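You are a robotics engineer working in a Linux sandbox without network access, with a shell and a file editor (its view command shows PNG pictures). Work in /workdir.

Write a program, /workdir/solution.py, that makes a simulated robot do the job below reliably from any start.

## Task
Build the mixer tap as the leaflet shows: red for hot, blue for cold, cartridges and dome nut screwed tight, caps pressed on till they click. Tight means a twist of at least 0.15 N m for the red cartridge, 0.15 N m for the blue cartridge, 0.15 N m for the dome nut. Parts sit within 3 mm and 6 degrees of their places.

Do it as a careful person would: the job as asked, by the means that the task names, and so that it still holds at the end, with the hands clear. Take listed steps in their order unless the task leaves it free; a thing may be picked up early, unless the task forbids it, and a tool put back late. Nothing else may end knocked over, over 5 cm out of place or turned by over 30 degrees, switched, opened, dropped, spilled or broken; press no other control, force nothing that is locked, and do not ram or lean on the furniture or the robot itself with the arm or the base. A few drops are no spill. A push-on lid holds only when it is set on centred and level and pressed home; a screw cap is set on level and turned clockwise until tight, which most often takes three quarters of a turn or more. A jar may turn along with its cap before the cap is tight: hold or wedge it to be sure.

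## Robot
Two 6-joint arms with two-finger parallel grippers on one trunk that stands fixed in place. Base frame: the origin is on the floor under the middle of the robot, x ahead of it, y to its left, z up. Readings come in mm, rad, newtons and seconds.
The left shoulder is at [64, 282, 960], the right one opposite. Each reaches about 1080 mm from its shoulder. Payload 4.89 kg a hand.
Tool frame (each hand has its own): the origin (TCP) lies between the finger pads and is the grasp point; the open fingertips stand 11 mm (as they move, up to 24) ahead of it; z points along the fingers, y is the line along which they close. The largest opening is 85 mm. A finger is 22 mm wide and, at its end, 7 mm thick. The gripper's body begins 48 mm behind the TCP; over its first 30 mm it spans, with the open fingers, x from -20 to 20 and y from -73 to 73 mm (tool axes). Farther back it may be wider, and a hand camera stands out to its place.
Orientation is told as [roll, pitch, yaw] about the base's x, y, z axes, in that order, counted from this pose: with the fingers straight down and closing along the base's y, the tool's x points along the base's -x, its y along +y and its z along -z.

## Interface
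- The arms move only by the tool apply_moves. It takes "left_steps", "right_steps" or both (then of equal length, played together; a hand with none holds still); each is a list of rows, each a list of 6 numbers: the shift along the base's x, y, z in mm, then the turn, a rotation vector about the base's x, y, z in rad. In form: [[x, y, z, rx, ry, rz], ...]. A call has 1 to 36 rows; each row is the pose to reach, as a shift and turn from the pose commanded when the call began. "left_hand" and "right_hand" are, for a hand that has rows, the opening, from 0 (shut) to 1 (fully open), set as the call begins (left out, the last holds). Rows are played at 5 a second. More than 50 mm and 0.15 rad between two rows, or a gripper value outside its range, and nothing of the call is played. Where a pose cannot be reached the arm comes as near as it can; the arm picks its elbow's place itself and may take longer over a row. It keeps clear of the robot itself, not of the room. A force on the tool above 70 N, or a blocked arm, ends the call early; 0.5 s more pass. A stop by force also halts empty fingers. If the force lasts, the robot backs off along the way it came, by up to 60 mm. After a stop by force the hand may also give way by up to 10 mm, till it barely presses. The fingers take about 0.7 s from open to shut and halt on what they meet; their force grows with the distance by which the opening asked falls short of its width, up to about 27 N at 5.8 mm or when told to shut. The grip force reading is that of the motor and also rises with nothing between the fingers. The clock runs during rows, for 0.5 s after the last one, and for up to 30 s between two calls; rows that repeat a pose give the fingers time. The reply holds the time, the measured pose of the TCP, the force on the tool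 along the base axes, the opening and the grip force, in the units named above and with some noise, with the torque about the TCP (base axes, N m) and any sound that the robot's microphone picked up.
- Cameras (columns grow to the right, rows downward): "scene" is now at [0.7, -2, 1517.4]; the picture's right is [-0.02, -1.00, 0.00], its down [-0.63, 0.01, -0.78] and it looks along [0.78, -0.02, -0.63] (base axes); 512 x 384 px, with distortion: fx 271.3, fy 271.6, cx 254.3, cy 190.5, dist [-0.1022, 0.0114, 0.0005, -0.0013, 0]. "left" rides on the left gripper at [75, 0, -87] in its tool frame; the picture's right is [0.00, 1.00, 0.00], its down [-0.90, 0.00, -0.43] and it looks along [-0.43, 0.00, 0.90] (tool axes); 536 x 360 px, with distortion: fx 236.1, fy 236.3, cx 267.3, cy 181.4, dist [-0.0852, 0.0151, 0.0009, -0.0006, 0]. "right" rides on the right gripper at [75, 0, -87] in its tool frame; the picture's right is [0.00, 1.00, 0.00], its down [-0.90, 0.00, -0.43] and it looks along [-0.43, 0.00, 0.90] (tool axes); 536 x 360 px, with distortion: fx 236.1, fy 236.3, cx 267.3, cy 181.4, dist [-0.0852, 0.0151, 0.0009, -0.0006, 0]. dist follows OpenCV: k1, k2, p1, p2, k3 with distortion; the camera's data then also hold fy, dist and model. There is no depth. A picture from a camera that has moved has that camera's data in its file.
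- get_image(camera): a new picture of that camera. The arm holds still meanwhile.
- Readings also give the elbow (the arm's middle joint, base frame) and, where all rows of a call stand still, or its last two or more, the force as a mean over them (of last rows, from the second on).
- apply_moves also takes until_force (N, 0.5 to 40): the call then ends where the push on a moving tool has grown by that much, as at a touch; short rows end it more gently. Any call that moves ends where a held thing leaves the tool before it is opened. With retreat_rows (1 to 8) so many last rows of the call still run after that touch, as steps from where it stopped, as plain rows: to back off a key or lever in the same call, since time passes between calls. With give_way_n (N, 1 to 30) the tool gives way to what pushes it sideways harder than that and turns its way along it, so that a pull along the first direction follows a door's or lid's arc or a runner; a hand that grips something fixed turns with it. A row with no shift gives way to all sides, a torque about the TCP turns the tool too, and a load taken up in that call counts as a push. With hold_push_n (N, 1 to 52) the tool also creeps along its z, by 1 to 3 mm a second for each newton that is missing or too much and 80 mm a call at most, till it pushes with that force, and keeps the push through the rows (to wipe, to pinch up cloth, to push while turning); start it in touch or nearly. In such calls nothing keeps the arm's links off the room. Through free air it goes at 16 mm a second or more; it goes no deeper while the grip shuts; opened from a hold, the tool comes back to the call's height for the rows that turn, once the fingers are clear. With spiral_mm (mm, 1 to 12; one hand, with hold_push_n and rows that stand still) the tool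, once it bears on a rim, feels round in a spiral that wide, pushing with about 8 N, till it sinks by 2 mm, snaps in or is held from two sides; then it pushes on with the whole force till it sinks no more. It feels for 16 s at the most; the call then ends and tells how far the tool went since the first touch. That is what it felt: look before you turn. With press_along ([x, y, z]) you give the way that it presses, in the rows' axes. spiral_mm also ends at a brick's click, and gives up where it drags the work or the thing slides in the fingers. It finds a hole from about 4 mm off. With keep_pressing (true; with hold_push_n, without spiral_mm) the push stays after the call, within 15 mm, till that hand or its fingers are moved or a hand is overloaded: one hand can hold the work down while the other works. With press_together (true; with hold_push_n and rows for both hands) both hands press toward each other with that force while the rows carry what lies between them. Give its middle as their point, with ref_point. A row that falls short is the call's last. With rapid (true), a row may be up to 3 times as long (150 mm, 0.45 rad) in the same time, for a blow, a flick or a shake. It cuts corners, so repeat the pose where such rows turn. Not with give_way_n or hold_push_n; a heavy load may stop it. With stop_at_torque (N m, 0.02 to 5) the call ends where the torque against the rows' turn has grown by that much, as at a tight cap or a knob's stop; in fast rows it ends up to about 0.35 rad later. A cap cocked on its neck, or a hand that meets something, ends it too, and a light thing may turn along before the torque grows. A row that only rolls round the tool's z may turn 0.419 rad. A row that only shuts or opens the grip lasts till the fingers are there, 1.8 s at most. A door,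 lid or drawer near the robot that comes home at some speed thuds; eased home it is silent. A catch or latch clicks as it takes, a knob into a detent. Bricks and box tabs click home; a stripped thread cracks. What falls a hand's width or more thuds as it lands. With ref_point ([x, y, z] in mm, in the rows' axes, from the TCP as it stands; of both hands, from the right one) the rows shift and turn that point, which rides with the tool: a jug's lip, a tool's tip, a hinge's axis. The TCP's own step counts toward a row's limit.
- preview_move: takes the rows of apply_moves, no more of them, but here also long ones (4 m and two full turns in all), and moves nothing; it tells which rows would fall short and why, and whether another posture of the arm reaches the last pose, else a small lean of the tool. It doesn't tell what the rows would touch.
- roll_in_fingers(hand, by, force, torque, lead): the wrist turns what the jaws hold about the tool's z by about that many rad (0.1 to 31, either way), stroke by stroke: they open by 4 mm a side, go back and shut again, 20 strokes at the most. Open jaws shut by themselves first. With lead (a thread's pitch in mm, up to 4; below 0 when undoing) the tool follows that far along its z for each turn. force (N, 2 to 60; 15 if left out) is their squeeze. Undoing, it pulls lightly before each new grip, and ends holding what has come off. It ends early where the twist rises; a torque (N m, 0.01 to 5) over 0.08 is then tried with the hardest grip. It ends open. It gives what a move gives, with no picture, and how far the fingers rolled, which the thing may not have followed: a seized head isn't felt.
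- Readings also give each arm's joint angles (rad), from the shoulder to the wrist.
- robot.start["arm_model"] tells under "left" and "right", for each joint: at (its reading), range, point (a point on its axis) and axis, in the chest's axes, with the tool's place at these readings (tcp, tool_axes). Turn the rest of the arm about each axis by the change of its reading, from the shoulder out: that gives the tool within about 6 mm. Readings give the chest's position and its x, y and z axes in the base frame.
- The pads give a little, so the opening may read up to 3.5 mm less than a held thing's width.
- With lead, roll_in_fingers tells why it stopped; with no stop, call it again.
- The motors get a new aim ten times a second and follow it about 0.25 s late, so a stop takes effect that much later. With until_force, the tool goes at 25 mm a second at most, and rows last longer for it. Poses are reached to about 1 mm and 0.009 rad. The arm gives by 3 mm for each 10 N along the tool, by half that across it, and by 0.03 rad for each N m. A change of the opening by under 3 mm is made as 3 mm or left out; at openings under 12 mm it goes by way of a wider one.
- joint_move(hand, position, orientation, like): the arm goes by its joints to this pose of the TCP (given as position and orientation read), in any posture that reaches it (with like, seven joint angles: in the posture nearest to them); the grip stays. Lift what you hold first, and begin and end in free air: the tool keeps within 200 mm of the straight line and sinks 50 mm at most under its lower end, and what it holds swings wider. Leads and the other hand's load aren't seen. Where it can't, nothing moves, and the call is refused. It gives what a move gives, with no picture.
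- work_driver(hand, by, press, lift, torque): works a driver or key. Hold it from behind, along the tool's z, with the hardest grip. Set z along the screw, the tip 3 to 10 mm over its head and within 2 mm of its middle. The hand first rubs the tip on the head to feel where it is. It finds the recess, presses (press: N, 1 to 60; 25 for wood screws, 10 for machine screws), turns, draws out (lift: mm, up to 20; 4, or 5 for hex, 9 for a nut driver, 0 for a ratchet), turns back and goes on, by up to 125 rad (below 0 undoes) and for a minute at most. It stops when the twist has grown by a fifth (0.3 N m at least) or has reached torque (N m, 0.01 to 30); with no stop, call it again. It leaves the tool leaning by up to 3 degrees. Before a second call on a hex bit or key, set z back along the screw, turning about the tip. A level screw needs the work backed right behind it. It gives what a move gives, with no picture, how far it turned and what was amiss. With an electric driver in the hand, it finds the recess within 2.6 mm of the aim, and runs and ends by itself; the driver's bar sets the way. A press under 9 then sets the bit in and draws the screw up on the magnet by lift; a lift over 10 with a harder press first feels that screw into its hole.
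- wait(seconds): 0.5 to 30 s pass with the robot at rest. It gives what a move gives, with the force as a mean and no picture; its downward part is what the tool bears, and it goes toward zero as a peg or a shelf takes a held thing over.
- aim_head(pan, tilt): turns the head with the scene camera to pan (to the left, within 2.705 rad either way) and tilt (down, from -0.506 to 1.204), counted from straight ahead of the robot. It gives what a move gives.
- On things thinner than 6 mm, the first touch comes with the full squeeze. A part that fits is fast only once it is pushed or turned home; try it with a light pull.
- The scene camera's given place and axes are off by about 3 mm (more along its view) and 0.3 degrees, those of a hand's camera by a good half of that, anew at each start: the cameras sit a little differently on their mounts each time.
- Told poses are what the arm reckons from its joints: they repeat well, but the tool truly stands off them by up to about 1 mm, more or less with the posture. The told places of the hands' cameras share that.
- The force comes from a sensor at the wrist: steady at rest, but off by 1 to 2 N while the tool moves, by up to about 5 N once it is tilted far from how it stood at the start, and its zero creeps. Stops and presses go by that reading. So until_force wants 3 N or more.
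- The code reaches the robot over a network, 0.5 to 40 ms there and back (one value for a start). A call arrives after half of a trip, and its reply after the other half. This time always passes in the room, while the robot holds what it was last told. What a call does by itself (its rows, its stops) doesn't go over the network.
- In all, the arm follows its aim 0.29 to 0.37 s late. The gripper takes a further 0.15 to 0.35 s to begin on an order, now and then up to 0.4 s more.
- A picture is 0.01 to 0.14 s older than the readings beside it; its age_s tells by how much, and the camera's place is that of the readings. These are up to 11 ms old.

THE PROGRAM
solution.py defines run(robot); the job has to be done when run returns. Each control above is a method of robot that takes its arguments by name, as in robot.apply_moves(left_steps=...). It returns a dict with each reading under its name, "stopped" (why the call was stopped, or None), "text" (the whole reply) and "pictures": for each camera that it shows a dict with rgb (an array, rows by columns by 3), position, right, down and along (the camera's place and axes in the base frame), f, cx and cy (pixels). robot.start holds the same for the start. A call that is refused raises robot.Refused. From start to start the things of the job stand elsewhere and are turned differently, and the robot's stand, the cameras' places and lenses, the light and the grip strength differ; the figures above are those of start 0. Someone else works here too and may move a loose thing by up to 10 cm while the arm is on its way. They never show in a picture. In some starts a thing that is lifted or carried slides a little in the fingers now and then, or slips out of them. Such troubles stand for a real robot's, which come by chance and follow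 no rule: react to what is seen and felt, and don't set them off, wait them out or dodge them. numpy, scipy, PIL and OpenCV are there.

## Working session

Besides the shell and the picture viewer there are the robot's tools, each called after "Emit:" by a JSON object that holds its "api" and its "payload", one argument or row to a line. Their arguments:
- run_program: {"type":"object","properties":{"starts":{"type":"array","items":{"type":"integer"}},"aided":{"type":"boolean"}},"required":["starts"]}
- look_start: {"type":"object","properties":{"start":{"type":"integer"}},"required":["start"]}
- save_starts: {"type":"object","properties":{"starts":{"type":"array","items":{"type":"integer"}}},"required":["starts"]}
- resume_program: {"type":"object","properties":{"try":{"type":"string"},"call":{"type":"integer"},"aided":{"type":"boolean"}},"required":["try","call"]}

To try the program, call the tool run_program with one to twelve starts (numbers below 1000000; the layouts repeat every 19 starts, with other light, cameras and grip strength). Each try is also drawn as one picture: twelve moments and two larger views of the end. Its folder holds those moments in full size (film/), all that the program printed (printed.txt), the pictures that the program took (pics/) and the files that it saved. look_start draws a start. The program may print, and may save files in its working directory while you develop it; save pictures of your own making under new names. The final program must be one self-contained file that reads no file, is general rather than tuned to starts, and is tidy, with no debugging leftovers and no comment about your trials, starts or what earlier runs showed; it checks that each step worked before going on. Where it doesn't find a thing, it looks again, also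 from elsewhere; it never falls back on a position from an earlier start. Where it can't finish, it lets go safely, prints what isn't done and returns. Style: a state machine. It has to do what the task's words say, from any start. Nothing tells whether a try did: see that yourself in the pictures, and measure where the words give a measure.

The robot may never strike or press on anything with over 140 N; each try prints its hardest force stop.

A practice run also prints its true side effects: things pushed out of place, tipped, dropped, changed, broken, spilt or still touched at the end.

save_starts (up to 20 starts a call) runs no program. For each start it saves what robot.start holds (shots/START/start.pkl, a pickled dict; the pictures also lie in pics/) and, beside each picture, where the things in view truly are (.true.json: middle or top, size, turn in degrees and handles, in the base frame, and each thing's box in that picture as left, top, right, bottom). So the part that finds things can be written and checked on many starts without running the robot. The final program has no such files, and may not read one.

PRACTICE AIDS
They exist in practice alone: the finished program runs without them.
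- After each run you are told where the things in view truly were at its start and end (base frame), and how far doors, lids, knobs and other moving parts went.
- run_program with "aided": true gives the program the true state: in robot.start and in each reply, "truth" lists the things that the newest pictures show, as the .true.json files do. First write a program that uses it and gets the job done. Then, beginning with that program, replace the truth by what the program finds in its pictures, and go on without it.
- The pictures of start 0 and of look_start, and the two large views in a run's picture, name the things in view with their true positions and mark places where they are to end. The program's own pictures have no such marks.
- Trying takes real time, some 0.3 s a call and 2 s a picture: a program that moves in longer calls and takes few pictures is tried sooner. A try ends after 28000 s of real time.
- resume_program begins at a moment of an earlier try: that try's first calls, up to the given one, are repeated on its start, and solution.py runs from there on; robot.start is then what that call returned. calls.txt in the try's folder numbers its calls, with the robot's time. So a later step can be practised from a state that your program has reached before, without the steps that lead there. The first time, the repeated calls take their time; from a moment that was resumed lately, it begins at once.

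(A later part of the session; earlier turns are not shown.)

Emit:
{"api": "run_program", "payload": {
  "starts": [0,1,2,3,4,5,7,8,13,14,15,28],
  "aided": true
}}

```text
start 0: the program ran to its end; ended at 174 s after 85 calls; force stops 0; side effects: none; picture: runs/036_start0/film.png
truly, at the start (base frame, mm): mixer body middle [787.0, -81.0, 912.0], turned -3.0 degrees; rubber seal middle [724.0, -235.0, 868.0], turned 180.0 degrees; chrome cover middle [745.0, 270.0, 878.0], turned 180.0 degrees; tap handle middle [835.0, 270.0, 875.0], turned 180.0 degrees; glide ring middle [784.0, -240.0, 874.0], turned 180.0 degrees; rubber seal middle [723.0, -290.0, 868.0], turned 180.0 degrees; chrome cover middle [745.0, 110.0, 878.0], turned 180.0 degrees; tap handle middle [835.0, 110.0, 875.0], turned 180.0 degrees; glide ring middle [783.0, -310.0, 874.0], turned 180.0 degrees; swivel spout middle [843.0, -339.0, 899.0], turned 180.0 degrees; red cartridge middle [835.0, 190.0, 897.0], turned 180.0 degrees; red handle cap middle [723.0, -405.0, 870.0], turned 180.0 degrees; blue cartridge middle [745.0, 190.0, 897.0], turned 180.0 degrees; blue handle cap middle [723.0, -350.0, 870.0], turned 180.0 degrees; dome nut middle [783.0, -380.0, 875.0], turned 180.0 degrees; kitchen scale tare button middle [714.0, 375.0, 879.0], slid to -0.0 (shut 0.0, open 2.0)
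truly, at the end (base frame, mm): mixer body middle [787.0, -81.0, 912.0], turned -3.0 degrees; rubber seal middle [724.0, -235.0, 868.0], turned 180.0 degrees; chrome cover middle [745.0, 270.0, 878.0], turned 180.0 degrees; tap handle middle [835.0, 270.0, 875.0], turned 180.0 degrees; glide ring middle [784.0, -240.0, 874.0], turned 180.0 degrees; rubber seal middle [723.0, -290.0, 868.0], turned 180.0 degrees; chrome cover middle [745.0, 110.0, 878.0], turned 180.0 degrees; tap handle middle [835.0, 110.0, 875.0], turned 180.0 degrees; glide ring middle [783.0, -310.0, 874.0], turned 180.0 degrees; swivel spout middle [847.0, -336.0, 909.0], turned 180.0 degrees; red cartridge middle [835.0, 190.0, 897.0], turned 180.0 degrees; red handle cap middle [723.0, -404.0, 870.0], turned 180.0 degrees; blue cartridge middle [745.0, 190.0, 897.0], turned 180.0 degrees; blue handle cap middle [723.0, -350.0, 870.0], turned 180.0 degrees; dome nut middle [783.0, -380.0, 875.0], turned 180.0 degrees; teal tray middle [788.0, -320.0, 881.0], turned -90.0 degrees
truly, parts that move: kitchen scale tare button slides from 0 (shut) to 2 (open) mm: -0 at the start, -0 to -0 on the way, -0 at the end

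start 1: the program ran to its end; ended at 176 s after 85 calls; force stops 0; side effects: none; picture: runs/036_start1/film.png
truly, at the start (base frame, mm): mixer body middle [756.0, -18.0, 912.0], turned -95.0 degrees; rubber seal middle [675.0, -195.0, 868.0], turned 180.0 degrees; chrome cover middle [695.0, 320.0, 878.0], turned -180.0 degrees; tap handle middle [785.0, 320.0, 875.0], turned -180.0 degrees; glide ring middle [735.0, -200.0, 874.0], turned -180.0 degrees; rubber seal middle [675.0, -250.0, 868.0], turned 180.0 degrees; chrome cover middle [695.0, 160.0, 878.0], turned -180.0 degrees; tap handle middle [785.0, 160.0, 875.0], turned -180.0 degrees; glide ring middle [735.0, -270.0, 874.0], turned -180.0 degrees; swivel spout middle [795.0, -299.0, 899.0], turned 180.0 degrees; red cartridge middle [785.0, 240.0, 897.0], turned 180.0 degrees; red handle cap middle [675.0, -365.0, 870.0], turned -180.0 degrees; blue cartridge middle [695.0, 240.0, 897.0], turned 180.0 degrees; blue handle cap middle [675.0, -310.0, 870.0], turned 180.0 degrees; dome nut middle [735.0, -340.0, 875.0], turned -180.0 degrees; kitchen scale tare button middle [664.0, 425.0, 879.0], slid to -0.0 (shut 0.0, open 2.0)
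truly, at the end (base frame, mm): mixer body middle [756.0, -18.0, 912.0], turned -95.0 degrees; rubber seal middle [675.0, -195.0, 868.0], turned -180.0 degrees; chrome cover middle [695.0, 320.0, 878.0], turned -180.0 degrees; tap handle middle [785.0, 320.0, 875.0], turned -180.0 degrees; glide ring middle [734.0, -201.0, 874.0], turned 180.0 degrees; rubber seal middle [675.0, -250.0, 868.0], turned -180.0 degrees; chrome cover middle [695.0, 160.0, 878.0], turned -180.0 degrees; tap handle middle [785.0, 160.0, 875.0], turned -180.0 degrees; glide ring middle [735.0, -270.0, 874.0], turned -180.0 degrees; swivel spout middle [708.0, -126.0, 886.0], turned -132.0 degrees; red cartridge middle [785.0, 240.0, 897.0], turned 180.0 degrees; blue cartridge middle [695.0, 240.0, 897.0], turned 180.0 degrees; blue handle cap middle [675.0, -310.0, 870.0], turned -180.0 degrees; dome nut middle [735.0, -340.0, 875.0], turned -180.0 degrees; teal tray middle [740.0, -280.0, 881.0], turned -90.0 degrees; mixer tap leaflet middle [955.0, -20.0, 993.0], turned -90.0 degrees
truly, parts that move: kitchen scale tare button slides from 0 (shut) to 2 (open) mm: -0 at the start, -0 to -0 on the way, -0 at the end

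start 2: the program ran to its end; ended at 167 s after 84 calls; force stops 0; side effects: none; picture: runs/036_start2/film.png
truly, at the start (base frame, mm): mixer body middle [676.0, -74.0, 912.0], turned -175.0 degrees; rubber seal middle [616.0, -236.0, 868.0], turned 179.0 degrees; chrome cover middle [637.0, 281.0, 878.0], turned -180.0 degrees; tap handle middle [727.0, 282.0, 875.0], turned -180.0 degrees; glide ring middle [675.0, -243.0, 874.0], turned 179.0 degrees; rubber seal middle [614.0, -291.0, 868.0], turned 179.0 degrees; chrome cover middle [638.0, 121.0, 878.0], turned -180.0 degrees; tap handle middle [728.0, 122.0, 875.0], turned -180.0 degrees; glide ring middle [674.0, -313.0, 874.0], turned 179.0 degrees; swivel spout middle [733.0, -343.0, 899.0], turned 179.0 degrees; red cartridge middle [727.0, 202.0, 897.0], turned -180.0 degrees; red handle cap middle [611.0, -406.0, 870.0], turned 179.0 degrees; blue cartridge middle [637.0, 201.0, 897.0], turned -180.0 degrees; blue handle cap middle [613.0, -351.0, 870.0], turned 179.0 degrees; dome nut middle [672.0, -383.0, 875.0], turned 179.0 degrees; green tray middle [682.0, 201.0, 866.0], turned -90.0 degrees
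truly, at the end (base frame, mm): mixer body middle [676.0, -74.0, 912.0], turned -175.0 degrees; rubber seal middle [617.0, -236.0, 868.0], turned 178.0 degrees; chrome cover middle [637.0, 281.0, 878.0], turned -180.0 degrees; tap handle middle [727.0, 282.0, 875.0], turned -180.0 degrees; glide ring middle [676.0, -243.0, 874.0], turned 178.0 degrees; rubber seal middle [615.0, -291.0, 868.0], turned 178.0 degrees; chrome cover middle [638.0, 121.0, 878.0], turned -180.0 degrees; tap handle middle [728.0, 122.0, 875.0], turned -180.0 degrees; glide ring middle [674.0, -313.0, 875.0], turned 179.0 degrees; swivel spout middle [691.0, -341.0, 885.0], turned 87.0 degrees; red cartridge middle [727.0, 202.0, 897.0], turned -180.0 degrees; red handle cap middle [612.0, -406.0, 870.0], turned 178.0 degrees; blue cartridge middle [637.0, 201.0, 897.0], turned -180.0 degrees; blue handle cap middle [613.0, -351.0, 870.0], turned 178.0 degrees; dome nut middle [672.0, -383.0, 875.0], turned 178.0 degrees; teal tray middle [679.0, -323.0, 881.0], turned -92.0 degrees
truly, parts that move: kitchen scale tare button slides from 0 (shut) to 2 (open) mm: -0 at the start, -0 to -0 on the way, -0 at the end

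start 3: the program ran to its end; ended at 178 s after 85 calls; force stops 0; side effects: none; picture: runs/036_start3/film.png
truly, at the start (base frame, mm): mixer body middle [756.0, 78.0, 912.0], turned -88.0 degrees; rubber seal middle [673.0, -98.0, 868.0], turned 178.0 degrees; chrome cover middle [688.0, 411.0, 878.0], turned -179.0 degrees; tap handle middle [778.0, 414.0, 875.0], turned -179.0 degrees; glide ring middle [733.0, -105.0, 874.0], turned 178.0 degrees; rubber seal middle [671.0, -153.0, 868.0], turned 178.0 degrees; chrome cover middle [692.0, 252.0, 878.0], turned -179.0 degrees; tap handle middle [782.0, 254.0, 875.0], turned -179.0 degrees; glide ring middle [730.0, -175.0, 874.0], turned 178.0 degrees; swivel spout middle [789.0, -207.0, 899.0], turned 178.0 degrees; red cartridge middle [780.0, 334.0, 897.0], turned -179.0 degrees; red handle cap middle [666.0, -268.0, 870.0], turned 178.0 degrees; blue cartridge middle [690.0, 332.0, 897.0], turned -179.0 degrees; blue handle cap middle [668.0, -213.0, 870.0], turned 178.0 degrees; dome nut middle [727.0, -245.0, 875.0], turned 178.0 degrees; teal tray middle [735.0, -186.0, 881.0], turned -92.0 degrees
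truly, at the end (base frame, mm): mixer body middle [756.0, 78.0, 912.0], turned -88.0 degrees; rubber seal middle [673.0, -98.0, 868.0], turned 178.0 degrees; chrome cover middle [688.0, 411.0, 878.0], turned -179.0 degrees; tap handle middle [778.0, 414.0, 875.0], turned -179.0 degrees; glide ring middle [733.0, -106.0, 875.0], turned -179.0 degrees; rubber seal middle [671.0, -153.0, 868.0], turned 178.0 degrees; chrome cover middle [692.0, 252.0, 878.0], turned -179.0 degrees; tap handle middle [782.0, 254.0, 875.0], turned -179.0 degrees; glide ring middle [730.0, -176.0, 874.0], turned 178.0 degrees; swivel spout middle [711.0, -99.0, 885.0], turned 66.0 degrees; red cartridge middle [780.0, 334.0, 897.0], turned -179.0 degrees; red handle cap middle [666.0, -268.0, 870.0], turned 178.0 degrees; blue cartridge middle [690.0, 332.0, 897.0], turned -179.0 degrees; blue handle cap middle [668.0, -213.0, 870.0], turned 178.0 degrees; dome nut middle [727.0, -246.0, 875.0], turned 178.0 degrees; teal tray middle [735.0, -186.0, 881.0], turned -92.0 degrees
truly, parts that move: kitchen scale tare button slides from 0 (shut) to 2 (open) mm: -0 at the start, -0 to -0 on the way, -0 at the end; top drawer slides from 0 (shut) to 515 (open) mm: -0 at the start, -0 to -0 on the way, -0 at the end

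start 4: the program ran to its end; ended at 163 s after 83 calls; force stops 0; side effects: none; picture: runs/036_start4/film.png
truly, at the start (base frame, mm): mixer body middle [751.0, -113.0, 912.0], turned -92.0 degrees; rubber seal middle [670.0, -308.0, 868.0], turned 178.0 degrees; chrome cover middle [695.0, 220.0, 878.0], turned -180.0 degrees; tap handle middle [785.0, 220.0, 875.0], turned -180.0 degrees; glide ring middle [730.0, -315.0, 874.0], turned 178.0 degrees; rubber seal middle [669.0, -363.0, 868.0], turned 178.0 degrees; chrome cover middle [695.0, 60.0, 878.0], turned -180.0 degrees; tap handle middle [785.0, 60.0, 875.0], turned -180.0 degrees; glide ring middle [728.0, -385.0, 874.0], turned 178.0 degrees; swivel spout middle [787.0, -416.0, 899.0], turned 178.0 degrees; red cartridge middle [785.0, 140.0, 897.0], turned 180.0 degrees; red handle cap middle [665.0, -478.0, 870.0], turned 178.0 degrees; blue cartridge middle [695.0, 140.0, 897.0], turned 180.0 degrees; blue handle cap middle [667.0, -423.0, 870.0], turned 178.0 degrees; dome nut middle [726.0, -455.0, 875.0], turned 178.0 degrees; kitchen scale tare button middle [664.0, 325.0, 879.0], slid to -0.0 (shut 0.0, open 2.0)
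truly, at the end (base frame, mm): mixer body middle [751.0, -113.0, 912.0], turned -92.0 degrees; rubber seal middle [670.0, -308.0, 868.0], turned 178.0 degrees; chrome cover middle [695.0, 220.0, 878.0], turned -180.0 degrees; tap handle middle [785.0, 220.0, 875.0], turned -180.0 degrees; glide ring middle [730.0, -315.0, 874.0], turned 178.0 degrees; rubber seal middle [669.0, -363.0, 868.0], turned 178.0 degrees; chrome cover middle [695.0, 60.0, 878.0], turned -180.0 degrees; tap handle middle [785.0, 60.0, 875.0], turned -180.0 degrees; glide ring middle [728.0, -385.0, 874.0], turned 178.0 degrees; swivel spout middle [787.0, -413.0, 909.0], turned 178.0 degrees; red cartridge middle [785.0, 140.0, 897.0], turned 180.0 degrees; red handle cap middle [665.0, -478.0, 870.0], turned 178.0 degrees; blue cartridge middle [695.0, 140.0, 897.0], turned 180.0 degrees; blue handle cap middle [667.0, -423.0, 870.0], turned 178.0 degrees; dome nut middle [726.0, -455.0, 875.0], turned 178.0 degrees; teal tray middle [733.0, -396.0, 881.0], turned -92.0 degrees
truly, parts that move: kitchen scale tare button slides from 0 (shut) to 2 (open) mm: -0 at the start, -0 to -0 on the way, -0 at the end

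start 5: the program ran to its end; ended at 175 s after 86 calls; force stops 0; side effects: none; picture: runs/036_start5/film.png
truly, at the start (base frame, mm): mixer body middle [722.0, -67.0, 912.0], turned -88.0 degrees; rubber seal middle [666.0, -258.0, 868.0], turned -179.0 degrees; chrome cover middle [695.0, 270.0, 878.0], turned 180.0 degrees; tap handle middle [785.0, 270.0, 875.0], turned 180.0 degrees; glide ring middle [727.0, -262.0, 874.0], turned -179.0 degrees; rubber seal middle [667.0, -313.0, 868.0], turned -179.0 degrees; chrome cover middle [695.0, 110.0, 878.0], turned 180.0 degrees; tap handle middle [785.0, 110.0, 875.0], turned 180.0 degrees; glide ring middle [728.0, -332.0, 874.0], turned -179.0 degrees; swivel spout middle [788.0, -360.0, 899.0], turned -179.0 degrees; red cartridge middle [785.0, 190.0, 897.0], turned 180.0 degrees; red handle cap middle [669.0, -428.0, 870.0], turned -179.0 degrees; blue cartridge middle [695.0, 190.0, 897.0], turned 180.0 degrees; blue handle cap middle [668.0, -373.0, 870.0], turned -179.0 degrees; dome nut middle [729.0, -402.0, 875.0], turned -179.0 degrees; kitchen scale tare button middle [664.0, 375.0, 879.0], slid to -0.0 (shut 0.0, open 2.0)
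truly, at the end (base frame, mm): mixer body middle [722.0, -67.0, 912.0], turned -88.0 degrees; rubber seal middle [666.0, -258.0, 868.0], turned -179.0 degrees; chrome cover middle [695.0, 270.0, 878.0], turned 180.0 degrees; tap handle middle [785.0, 270.0, 875.0], turned 180.0 degrees; glide ring middle [727.0, -262.0, 874.0], turned -179.0 degrees; rubber seal middle [667.0, -313.0, 868.0], turned -179.0 degrees; chrome cover middle [695.0, 110.0, 878.0], turned 180.0 degrees; tap handle middle [785.0, 110.0, 875.0], turned 180.0 degrees; glide ring middle [728.0, -332.0, 874.0], turned -179.0 degrees; swivel spout middle [767.0, -330.0, 887.0], turned -172.0 degrees; red cartridge middle [785.0, 190.0, 897.0], turned 180.0 degrees; red handle cap middle [669.0, -428.0, 870.0], turned -179.0 degrees; blue cartridge middle [695.0, 190.0, 897.0], turned 180.0 degrees; blue handle cap middle [668.0, -373.0, 870.0], turned -179.0 degrees; dome nut middle [729.0, -402.0, 875.0], turned -179.0 degrees; teal tray middle [733.0, -342.0, 881.0], turned -89.0 degrees
truly, parts that move: kitchen scale tare button slides from 0 (shut) to 2 (open) mm: -0 at the start, -0 to -0 on the way, -0 at the end

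start 7: the program ran to its end; ended at 170 s after 85 calls; force stops 0; side effects: none; picture: runs/036_start7/film.png
truly, at the start (base frame, mm): mixer body middle [656.0, -205.0, 912.0], turned 2.0 degrees; rubber seal middle [625.0, -345.0, 868.0], turned 180.0 degrees; chrome cover middle [645.0, 170.0, 878.0], turned 180.0 degrees; tap handle middle [735.0, 170.0, 875.0], turned 180.0 degrees; glide ring middle [685.0, -350.0, 874.0], turned 180.0 degrees; rubber seal middle [625.0, -400.0, 868.0], turned 180.0 degrees; chrome cover middle [645.0, 10.0, 878.0], turned 180.0 degrees; tap handle middle [735.0, 10.0, 875.0], turned 180.0 degrees; glide ring middle [685.0, -420.0, 874.0], turned 180.0 degrees; swivel spout middle [745.0, -449.0, 899.0], turned 180.0 degrees; red cartridge middle [735.0, 90.0, 897.0], turned 180.0 degrees; red handle cap middle [625.0, -515.0, 870.0], turned 180.0 degrees; blue cartridge middle [645.0, 90.0, 897.0], turned 180.0 degrees; blue handle cap middle [625.0, -460.0, 870.0], turned 180.0 degrees; dome nut middle [685.0, -490.0, 875.0], turned 180.0 degrees; green tray middle [690.0, 90.0, 866.0], turned -90.0 degrees
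truly, at the end (base frame, mm): mixer body middle [656.0, -205.0, 912.0], turned 2.0 degrees; rubber seal middle [625.0, -345.0, 868.0], turned 180.0 degrees; chrome cover middle [645.0, 170.0, 878.0], turned 180.0 degrees; tap handle middle [735.0, 170.0, 875.0], turned 180.0 degrees; glide ring middle [685.0, -350.0, 874.0], turned 180.0 degrees; rubber seal middle [625.0, -400.0, 868.0], turned 180.0 degrees; chrome cover middle [645.0, 10.0, 878.0], turned 180.0 degrees; tap handle middle [735.0, 10.0, 875.0], turned 180.0 degrees; glide ring middle [685.0, -420.0, 874.0], turned 180.0 degrees; swivel spout middle [741.0, -444.0, 906.0], turned 178.0 degrees; red cartridge middle [735.0, 90.0, 897.0], turned 180.0 degrees; red handle cap middle [625.0, -515.0, 870.0], turned 180.0 degrees; blue cartridge middle [645.0, 90.0, 897.0], turned 180.0 degrees; blue handle cap middle [625.0, -460.0, 870.0], turned 180.0 degrees; dome nut middle [685.0, -490.0, 875.0], turned 180.0 degrees; teal tray middle [690.0, -430.0, 881.0], turned -90.0 degrees
truly, parts that move: kitchen scale tare button slides from 0 (shut) to 2 (open) mm: -0 at the start, -0 to -0 on the way, -0 at the end

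start 8: the program ran to its end; ended at 144 s after 64 calls; force stops 0; side effects: mixer spout on the floor; picture: runs/036_start8/film.png
truly, at the start (base frame, mm): mixer body middle [657.0, 3.0, 912.0], turned -2.0 degrees; rubber seal middle [619.0, -169.0, 868.0], turned 179.0 degrees; chrome cover middle [632.0, 351.0, 878.0], turned -179.0 degrees; tap handle middle [722.0, 353.0, 875.0], turned -179.0 degrees; glide ring middle [679.0, -175.0, 874.0], turned 179.0 degrees; rubber seal middle [618.0, -224.0, 868.0], turned 179.0 degrees; chrome cover middle [635.0, 191.0, 878.0], turned -179.0 degrees; tap handle middle [725.0, 193.0, 875.0], turned -179.0 degrees; glide ring middle [678.0, -245.0, 874.0], turned 179.0 degrees; swivel spout middle [738.0, -274.0, 899.0], turned 179.0 degrees; red cartridge middle [723.0, 273.0, 897.0], turned -179.0 degrees; red handle cap middle [617.0, -339.0, 870.0], turned 179.0 degrees; blue cartridge middle [633.0, 271.0, 897.0], turned -179.0 degrees; blue handle cap middle [618.0, -284.0, 870.0], turned 179.0 degrees; dome nut middle [678.0, -315.0, 875.0], turned 179.0 degrees; green tray middle [678.0, 272.0, 866.0], turned -89.0 degrees
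truly, at the end (base frame, mm): mixer body middle [657.0, 3.0, 912.0], turned -2.0 degrees; rubber seal middle [619.0, -169.0, 868.0], turned 179.0 degrees; chrome cover middle [632.0, 351.0, 878.0], turned -179.0 degrees; tap handle middle [722.0, 353.0, 875.0], turned -179.0 degrees; glide ring middle [679.0, -175.0, 874.0], turned 179.0 degrees; rubber seal middle [618.0, -224.0, 868.0], turned 179.0 degrees; chrome cover middle [635.0, 191.0, 878.0], turned -179.0 degrees; tap handle middle [725.0, 193.0, 875.0], turned -179.0 degrees; glide ring middle [678.0, -245.0, 874.0], turned 179.0 degrees; swivel spout middle [554.0, -582.0, 14.0], turned 72.0 degrees; red cartridge middle [723.0, 273.0, 897.0], turned -179.0 degrees; red handle cap middle [617.0, -339.0, 870.0], turned 179.0 degrees; blue cartridge middle [633.0, 271.0, 897.0], turned -179.0 degrees; blue handle cap middle [618.0, -284.0, 870.0], turned 179.0 degrees; dome nut middle [678.0, -315.0, 875.0], turned 179.0 degrees; teal tray middle [683.0, -255.0, 881.0], turned -91.0 degrees
truly, parts that move: kitchen scale tare button slides from 0 (shut) to 2 (open) mm: -0 at the start, -0 to -0 on the way, -0 at the end

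start 13: the program ran to its end; ended at 174 s after 85 calls; force stops 0; side effects: none; picture: runs/036_start13/film.png
truly, at the start (base frame, mm): mixer body middle [812.0, -28.0, 912.0], turned -93.0 degrees; rubber seal middle [725.0, -195.0, 868.0], turned 180.0 degrees; chrome cover middle [732.0, 306.0, 878.0], turned 180.0 degrees; tap handle middle [822.0, 306.0, 875.0], turned 180.0 degrees; glide ring middle [785.0, -200.0, 874.0], turned 180.0 degrees; rubber seal middle [725.0, -250.0, 868.0], turned 180.0 degrees; chrome cover middle [732.0, 146.0, 878.0], turned 180.0 degrees; tap handle middle [822.0, 146.0, 875.0], turned 180.0 degrees; glide ring middle [785.0, -270.0, 874.0], turned 180.0 degrees; swivel spout middle [845.0, -299.0, 899.0], turned 180.0 degrees; red cartridge middle [822.0, 226.0, 897.0], turned 180.0 degrees; red handle cap middle [725.0, -365.0, 870.0], turned 180.0 degrees; blue cartridge middle [732.0, 226.0, 897.0], turned 180.0 degrees; blue handle cap middle [725.0, -310.0, 870.0], turned 180.0 degrees; dome nut middle [785.0, -340.0, 875.0], turned 180.0 degrees; kitchen scale tare button middle [714.0, 425.0, 879.0], slid to -0.0 (shut 0.0, open 2.0)
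truly, at the end (base frame, mm): mixer body middle [812.0, -28.0, 912.0], turned -93.0 degrees; chrome cover middle [732.0, 306.0, 878.0], turned 180.0 degrees; tap handle middle [822.0, 306.0, 875.0], turned 180.0 degrees; glide ring middle [783.0, -201.0, 874.0], turned -117.0 degrees; rubber seal middle [725.0, -250.0, 868.0], turned 180.0 degrees; chrome cover middle [732.0, 146.0, 878.0], turned 180.0 degrees; tap handle middle [822.0, 146.0, 875.0], turned 180.0 degrees; glide ring middle [785.0, -270.0, 874.0], turned 180.0 degrees; swivel spout middle [702.0, -157.0, 881.0], turned -149.0 degrees; red cartridge middle [822.0, 226.0, 897.0], turned 180.0 degrees; blue cartridge middle [732.0, 226.0, 897.0], turned 180.0 degrees; blue handle cap middle [725.0, -310.0, 870.0], turned 180.0 degrees; dome nut middle [785.0, -340.0, 875.0], turned 180.0 degrees; teal tray middle [790.0, -280.0, 881.0], turned -90.0 degrees; teaspoon middle [995.0, -275.0, 867.0], turned 174.0 degrees; mixer tap leaflet middle [1005.0, -20.0, 993.0], turned -90.0 degrees
truly, parts that move: kitchen scale tare button slides from 0 (shut) to 2 (open) mm: -0 at the start, -0 to -0 on the way, -0 at the end; top drawer slides from 0 (shut) to 515 (open) mm: -0 at the start, -0 to -0 on the way, -0 at the end

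start 14: the program ran to its end; ended at 162 s after 83 calls; force stops 0; side effects: none; picture: runs/036_start14/film.png
truly, at the start (base frame, mm): mixer body middle [798.0, 35.0, 912.0], turned -92.0 degrees; rubber seal middle [725.0, -138.0, 868.0], turned 180.0 degrees; chrome cover middle [745.0, 370.0, 878.0], turned -180.0 degrees; tap handle middle [835.0, 370.0, 875.0], turned -180.0 degrees; glide ring middle [785.0, -143.0, 874.0], turned 180.0 degrees; rubber seal middle [724.0, -193.0, 868.0], turned 180.0 degrees; chrome cover middle [745.0, 210.0, 878.0], turned -180.0 degrees; tap handle middle [835.0, 210.0, 875.0], turned -180.0 degrees; glide ring middle [784.0, -213.0, 874.0], turned 180.0 degrees; swivel spout middle [844.0, -242.0, 899.0], turned 180.0 degrees; red cartridge middle [835.0, 290.0, 897.0], turned 180.0 degrees; red handle cap middle [724.0, -308.0, 870.0], turned 180.0 degrees; blue cartridge middle [745.0, 290.0, 897.0], turned 180.0 degrees; blue handle cap middle [724.0, -253.0, 870.0], turned 180.0 degrees; dome nut middle [784.0, -283.0, 875.0], turned 180.0 degrees; kitchen scale tare button middle [714.0, 475.0, 879.0], slid to -0.0 (shut 0.0, open 2.0)
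truly, at the end (base frame, mm): mixer body middle [798.0, 35.0, 912.0], turned -92.0 degrees; chrome cover middle [745.0, 370.0, 878.0], turned -180.0 degrees; tap handle middle [835.0, 370.0, 875.0], turned -180.0 degrees; glide ring middle [785.0, -143.0, 874.0], turned 180.0 degrees; rubber seal middle [724.0, -193.0, 868.0], turned 180.0 degrees; chrome cover middle [745.0, 210.0, 878.0], turned -180.0 degrees; tap handle middle [835.0, 210.0, 875.0], turned -180.0 degrees; glide ring middle [784.0, -213.0, 874.0], turned 180.0 degrees; swivel spout middle [845.0, -243.0, 899.0], turned 180.0 degrees; red cartridge middle [835.0, 290.0, 897.0], turned 180.0 degrees; red handle cap middle [724.0, -308.0, 870.0], turned 180.0 degrees; blue cartridge middle [745.0, 290.0, 897.0], turned 180.0 degrees; blue handle cap middle [724.0, -253.0, 870.0], turned 180.0 degrees; dome nut middle [784.0, -283.0, 875.0], turned 180.0 degrees; teal tray middle [789.0, -223.0, 881.0], turned -90.0 degrees; teaspoon middle [995.0, -225.0, 867.0], turned 174.0 degrees
truly, parts that move: kitchen scale tare button slides from 0 (shut) to 2 (open) mm: -0 at the start, -0 to -0 on the way, -0 at the end

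start 15: the program ran to its end; ended at 170 s after 84 calls; force stops 0; side effects: none; picture: runs/036_start15/film.png
truly, at the start (base frame, mm): mixer body middle [734.0, -41.0, 912.0], turned 175.0 degrees; rubber seal middle [672.0, -220.0, 868.0], turned 179.0 degrees; chrome cover middle [682.0, 312.0, 878.0], turned -180.0 degrees; tap handle middle [772.0, 312.0, 875.0], turned -180.0 degrees; glide ring middle [732.0, -226.0, 874.0], turned 179.0 degrees; rubber seal middle [671.0, -275.0, 868.0], turned 179.0 degrees; chrome cover middle [682.0, 152.0, 878.0], turned -180.0 degrees; tap handle middle [772.0, 152.0, 875.0], turned -180.0 degrees; glide ring middle [731.0, -296.0, 874.0], turned 179.0 degrees; swivel spout middle [791.0, -326.0, 899.0], turned 179.0 degrees; red cartridge middle [772.0, 232.0, 897.0], turned -180.0 degrees; red handle cap middle [670.0, -390.0, 870.0], turned 179.0 degrees; blue cartridge middle [682.0, 232.0, 897.0], turned -180.0 degrees; blue handle cap middle [671.0, -335.0, 870.0], turned 179.0 degrees; dome nut middle [730.0, -366.0, 875.0], turned 179.0 degrees; green tray middle [727.0, 232.0, 866.0], turned -90.0 degrees
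truly, at the end (base frame, mm): mixer body middle [734.0, -41.0, 912.0], turned 175.0 degrees; chrome cover middle [682.0, 312.0, 878.0], turned -180.0 degrees; tap handle middle [772.0, 312.0, 875.0], turned -180.0 degrees; glide ring middle [732.0, -226.0, 874.0], turned 179.0 degrees; rubber seal middle [671.0, -275.0, 868.0], turned 179.0 degrees; chrome cover middle [682.0, 152.0, 878.0], turned -180.0 degrees; tap handle middle [772.0, 152.0, 875.0], turned -180.0 degrees; glide ring middle [731.0, -296.0, 874.0], turned 179.0 degrees; swivel spout middle [770.0, -330.0, 878.0], turned -113.0 degrees; red cartridge middle [772.0, 232.0, 897.0], turned -180.0 degrees; red handle cap middle [670.0, -390.0, 870.0], turned 179.0 degrees; blue cartridge middle [682.0, 232.0, 897.0], turned -180.0 degrees; blue handle cap middle [671.0, -335.0, 870.0], turned 179.0 degrees; dome nut middle [729.0, -366.0, 875.0], turned 178.0 degrees; teal tray middle [736.0, -306.0, 881.0], turned -91.0 degrees; teaspoon middle [950.0, -320.0, 867.0], turned -170.0 degrees
truly, parts that move: kitchen scale tare button slides from 0 (shut) to 2 (open) mm: -0 at the start, -0 to -0 on the way, -0 at the end

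start 28: the program ran to its end; ended at 162 s after 83 calls; force stops 0; side effects: none; picture: runs/036_start28/film.png
truly, at the start (base frame, mm): mixer body middle [707.0, 18.0, 912.0], turned -88.0 degrees; rubber seal middle [624.0, -148.0, 868.0], turned 179.0 degrees; chrome cover middle [634.0, 366.0, 878.0], turned 179.0 degrees; tap handle middle [724.0, 365.0, 875.0], turned 179.0 degrees; glide ring middle [684.0, -154.0, 874.0], turned 179.0 degrees; rubber seal middle [623.0, -203.0, 868.0], turned 179.0 degrees; chrome cover middle [632.0, 206.0, 878.0], turned 179.0 degrees; tap handle middle [722.0, 205.0, 875.0], turned 179.0 degrees; glide ring middle [683.0, -224.0, 874.0], turned 179.0 degrees; swivel spout middle [742.0, -254.0, 899.0], turned 179.0 degrees; red cartridge middle [723.0, 285.0, 897.0], turned 179.0 degrees; red handle cap middle [621.0, -318.0, 870.0], turned 179.0 degrees; blue cartridge middle [633.0, 286.0, 897.0], turned 179.0 degrees; blue handle cap middle [622.0, -263.0, 870.0], turned 179.0 degrees; dome nut middle [682.0, -294.0, 875.0], turned 179.0 degrees; green tray middle [678.0, 285.0, 866.0], turned -91.0 degrees
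truly, at the end (base frame, mm): mixer body middle [707.0, 18.0, 912.0], turned -88.0 degrees; rubber seal middle [624.0, -148.0, 868.0], turned 179.0 degrees; chrome cover middle [634.0, 366.0, 878.0], turned 179.0 degrees; tap handle middle [724.0, 365.0, 875.0], turned 179.0 degrees; glide ring middle [684.0, -154.0, 874.0], turned 179.0 degrees; rubber seal middle [623.0, -203.0, 868.0], turned 179.0 degrees; chrome cover middle [632.0, 206.0, 878.0], turned 179.0 degrees; tap handle middle [722.0, 205.0, 875.0], turned 179.0 degrees; glide ring middle [683.0, -224.0, 874.0], turned 179.0 degrees; swivel spout middle [744.0, -251.0, 909.0], turned 179.0 degrees; red cartridge middle [723.0, 285.0, 897.0], turned 179.0 degrees; red handle cap middle [621.0, -318.0, 870.0], turned 179.0 degrees; blue cartridge middle [633.0, 286.0, 897.0], turned 179.0 degrees; blue handle cap middle [622.0, -263.0, 870.0], turned 179.0 degrees; dome nut middle [682.0, -294.0, 875.0], turned 179.0 degrees; teal tray middle [688.0, -234.0, 881.0], turned -91.0 degrees
truly, parts that move: kitchen scale tare button slides from 0 (shut) to 2 (open) mm: -0 at the start, -0 to -0 on the way, -0 at the end
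```

```bash
cd /workdir; ls; cp final_v2.py solution.py; wc -l solution.py src/*.py; ls runs | tail -30
```

```text
__pycache__
all.pkl
ba.py
ba2.py
build.sh
cart.pkl
chk.py
core.py
cstat.py
dr.py
ds.py
exp_head.py
final_v1.py
final_v2.py
fits.pkl
fits_far.pkl
fits_near.pkl
geo.py
h.py
hk.py
hook_drop.py
hook_err.py
hook_real.py
hook_rec.py
hook_sd.py
hook_spout.py
hook_tmp.py
hook_twist.py
ld.py
lg.py
lib0.py
lk.py
mkres.py
mos.py
nutset.pkl
pics
pj.py
plan19.py
plan_any.py
reach.py
rect.py
rims.py
rl.py
rs.py
runs
shots
slides.py
solution.py
src
src_v1
src_v2
src_v3
src_v4
src_v5
src_v6
src_v7
start0
sub.py
sum.py
t_all.py
t_bore.py
t_c1.py
t_cart.py
t_cart2.py
t_cart3.py
t_close.py
t_coarse.py
t_drops.py
t_fine.py
t_fit.py
t_h1.py
t_h2.py
t_h3.py
t_hand.py
t_look.py
t_mask.py
t_n2.py
t_nut.py
t_nutview.py
t_p1.py
t_parts.py
t_right.py
t_s1.py
t_sites.py
t_sq.py
t_tune.py
tr8.py
v1.py
  2009 solution.py
   279 src/a_model.py
   187 src/b_arm.py
   186 src/c_see.py
   155 src/d_plan.py
   242 src/e_parts.py
   254 src/e_tumbled.py
   706 src/f_job.py
    68 src/z_dev.py
  4086 total
034_start94
034_start95
034_start96
034_start97
034_start98
034_start99
035_start104
035_start105
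035_start106
035_start107
035_start108
035_start109
035_start110
035_start111
035_start112
035_start113
035_start114
035_start115
036_start0
036_start1
036_start13
036_start14
036_start15
036_start2
036_start28
036_start3
036_start4
036_start5
036_start7
036_start8
```

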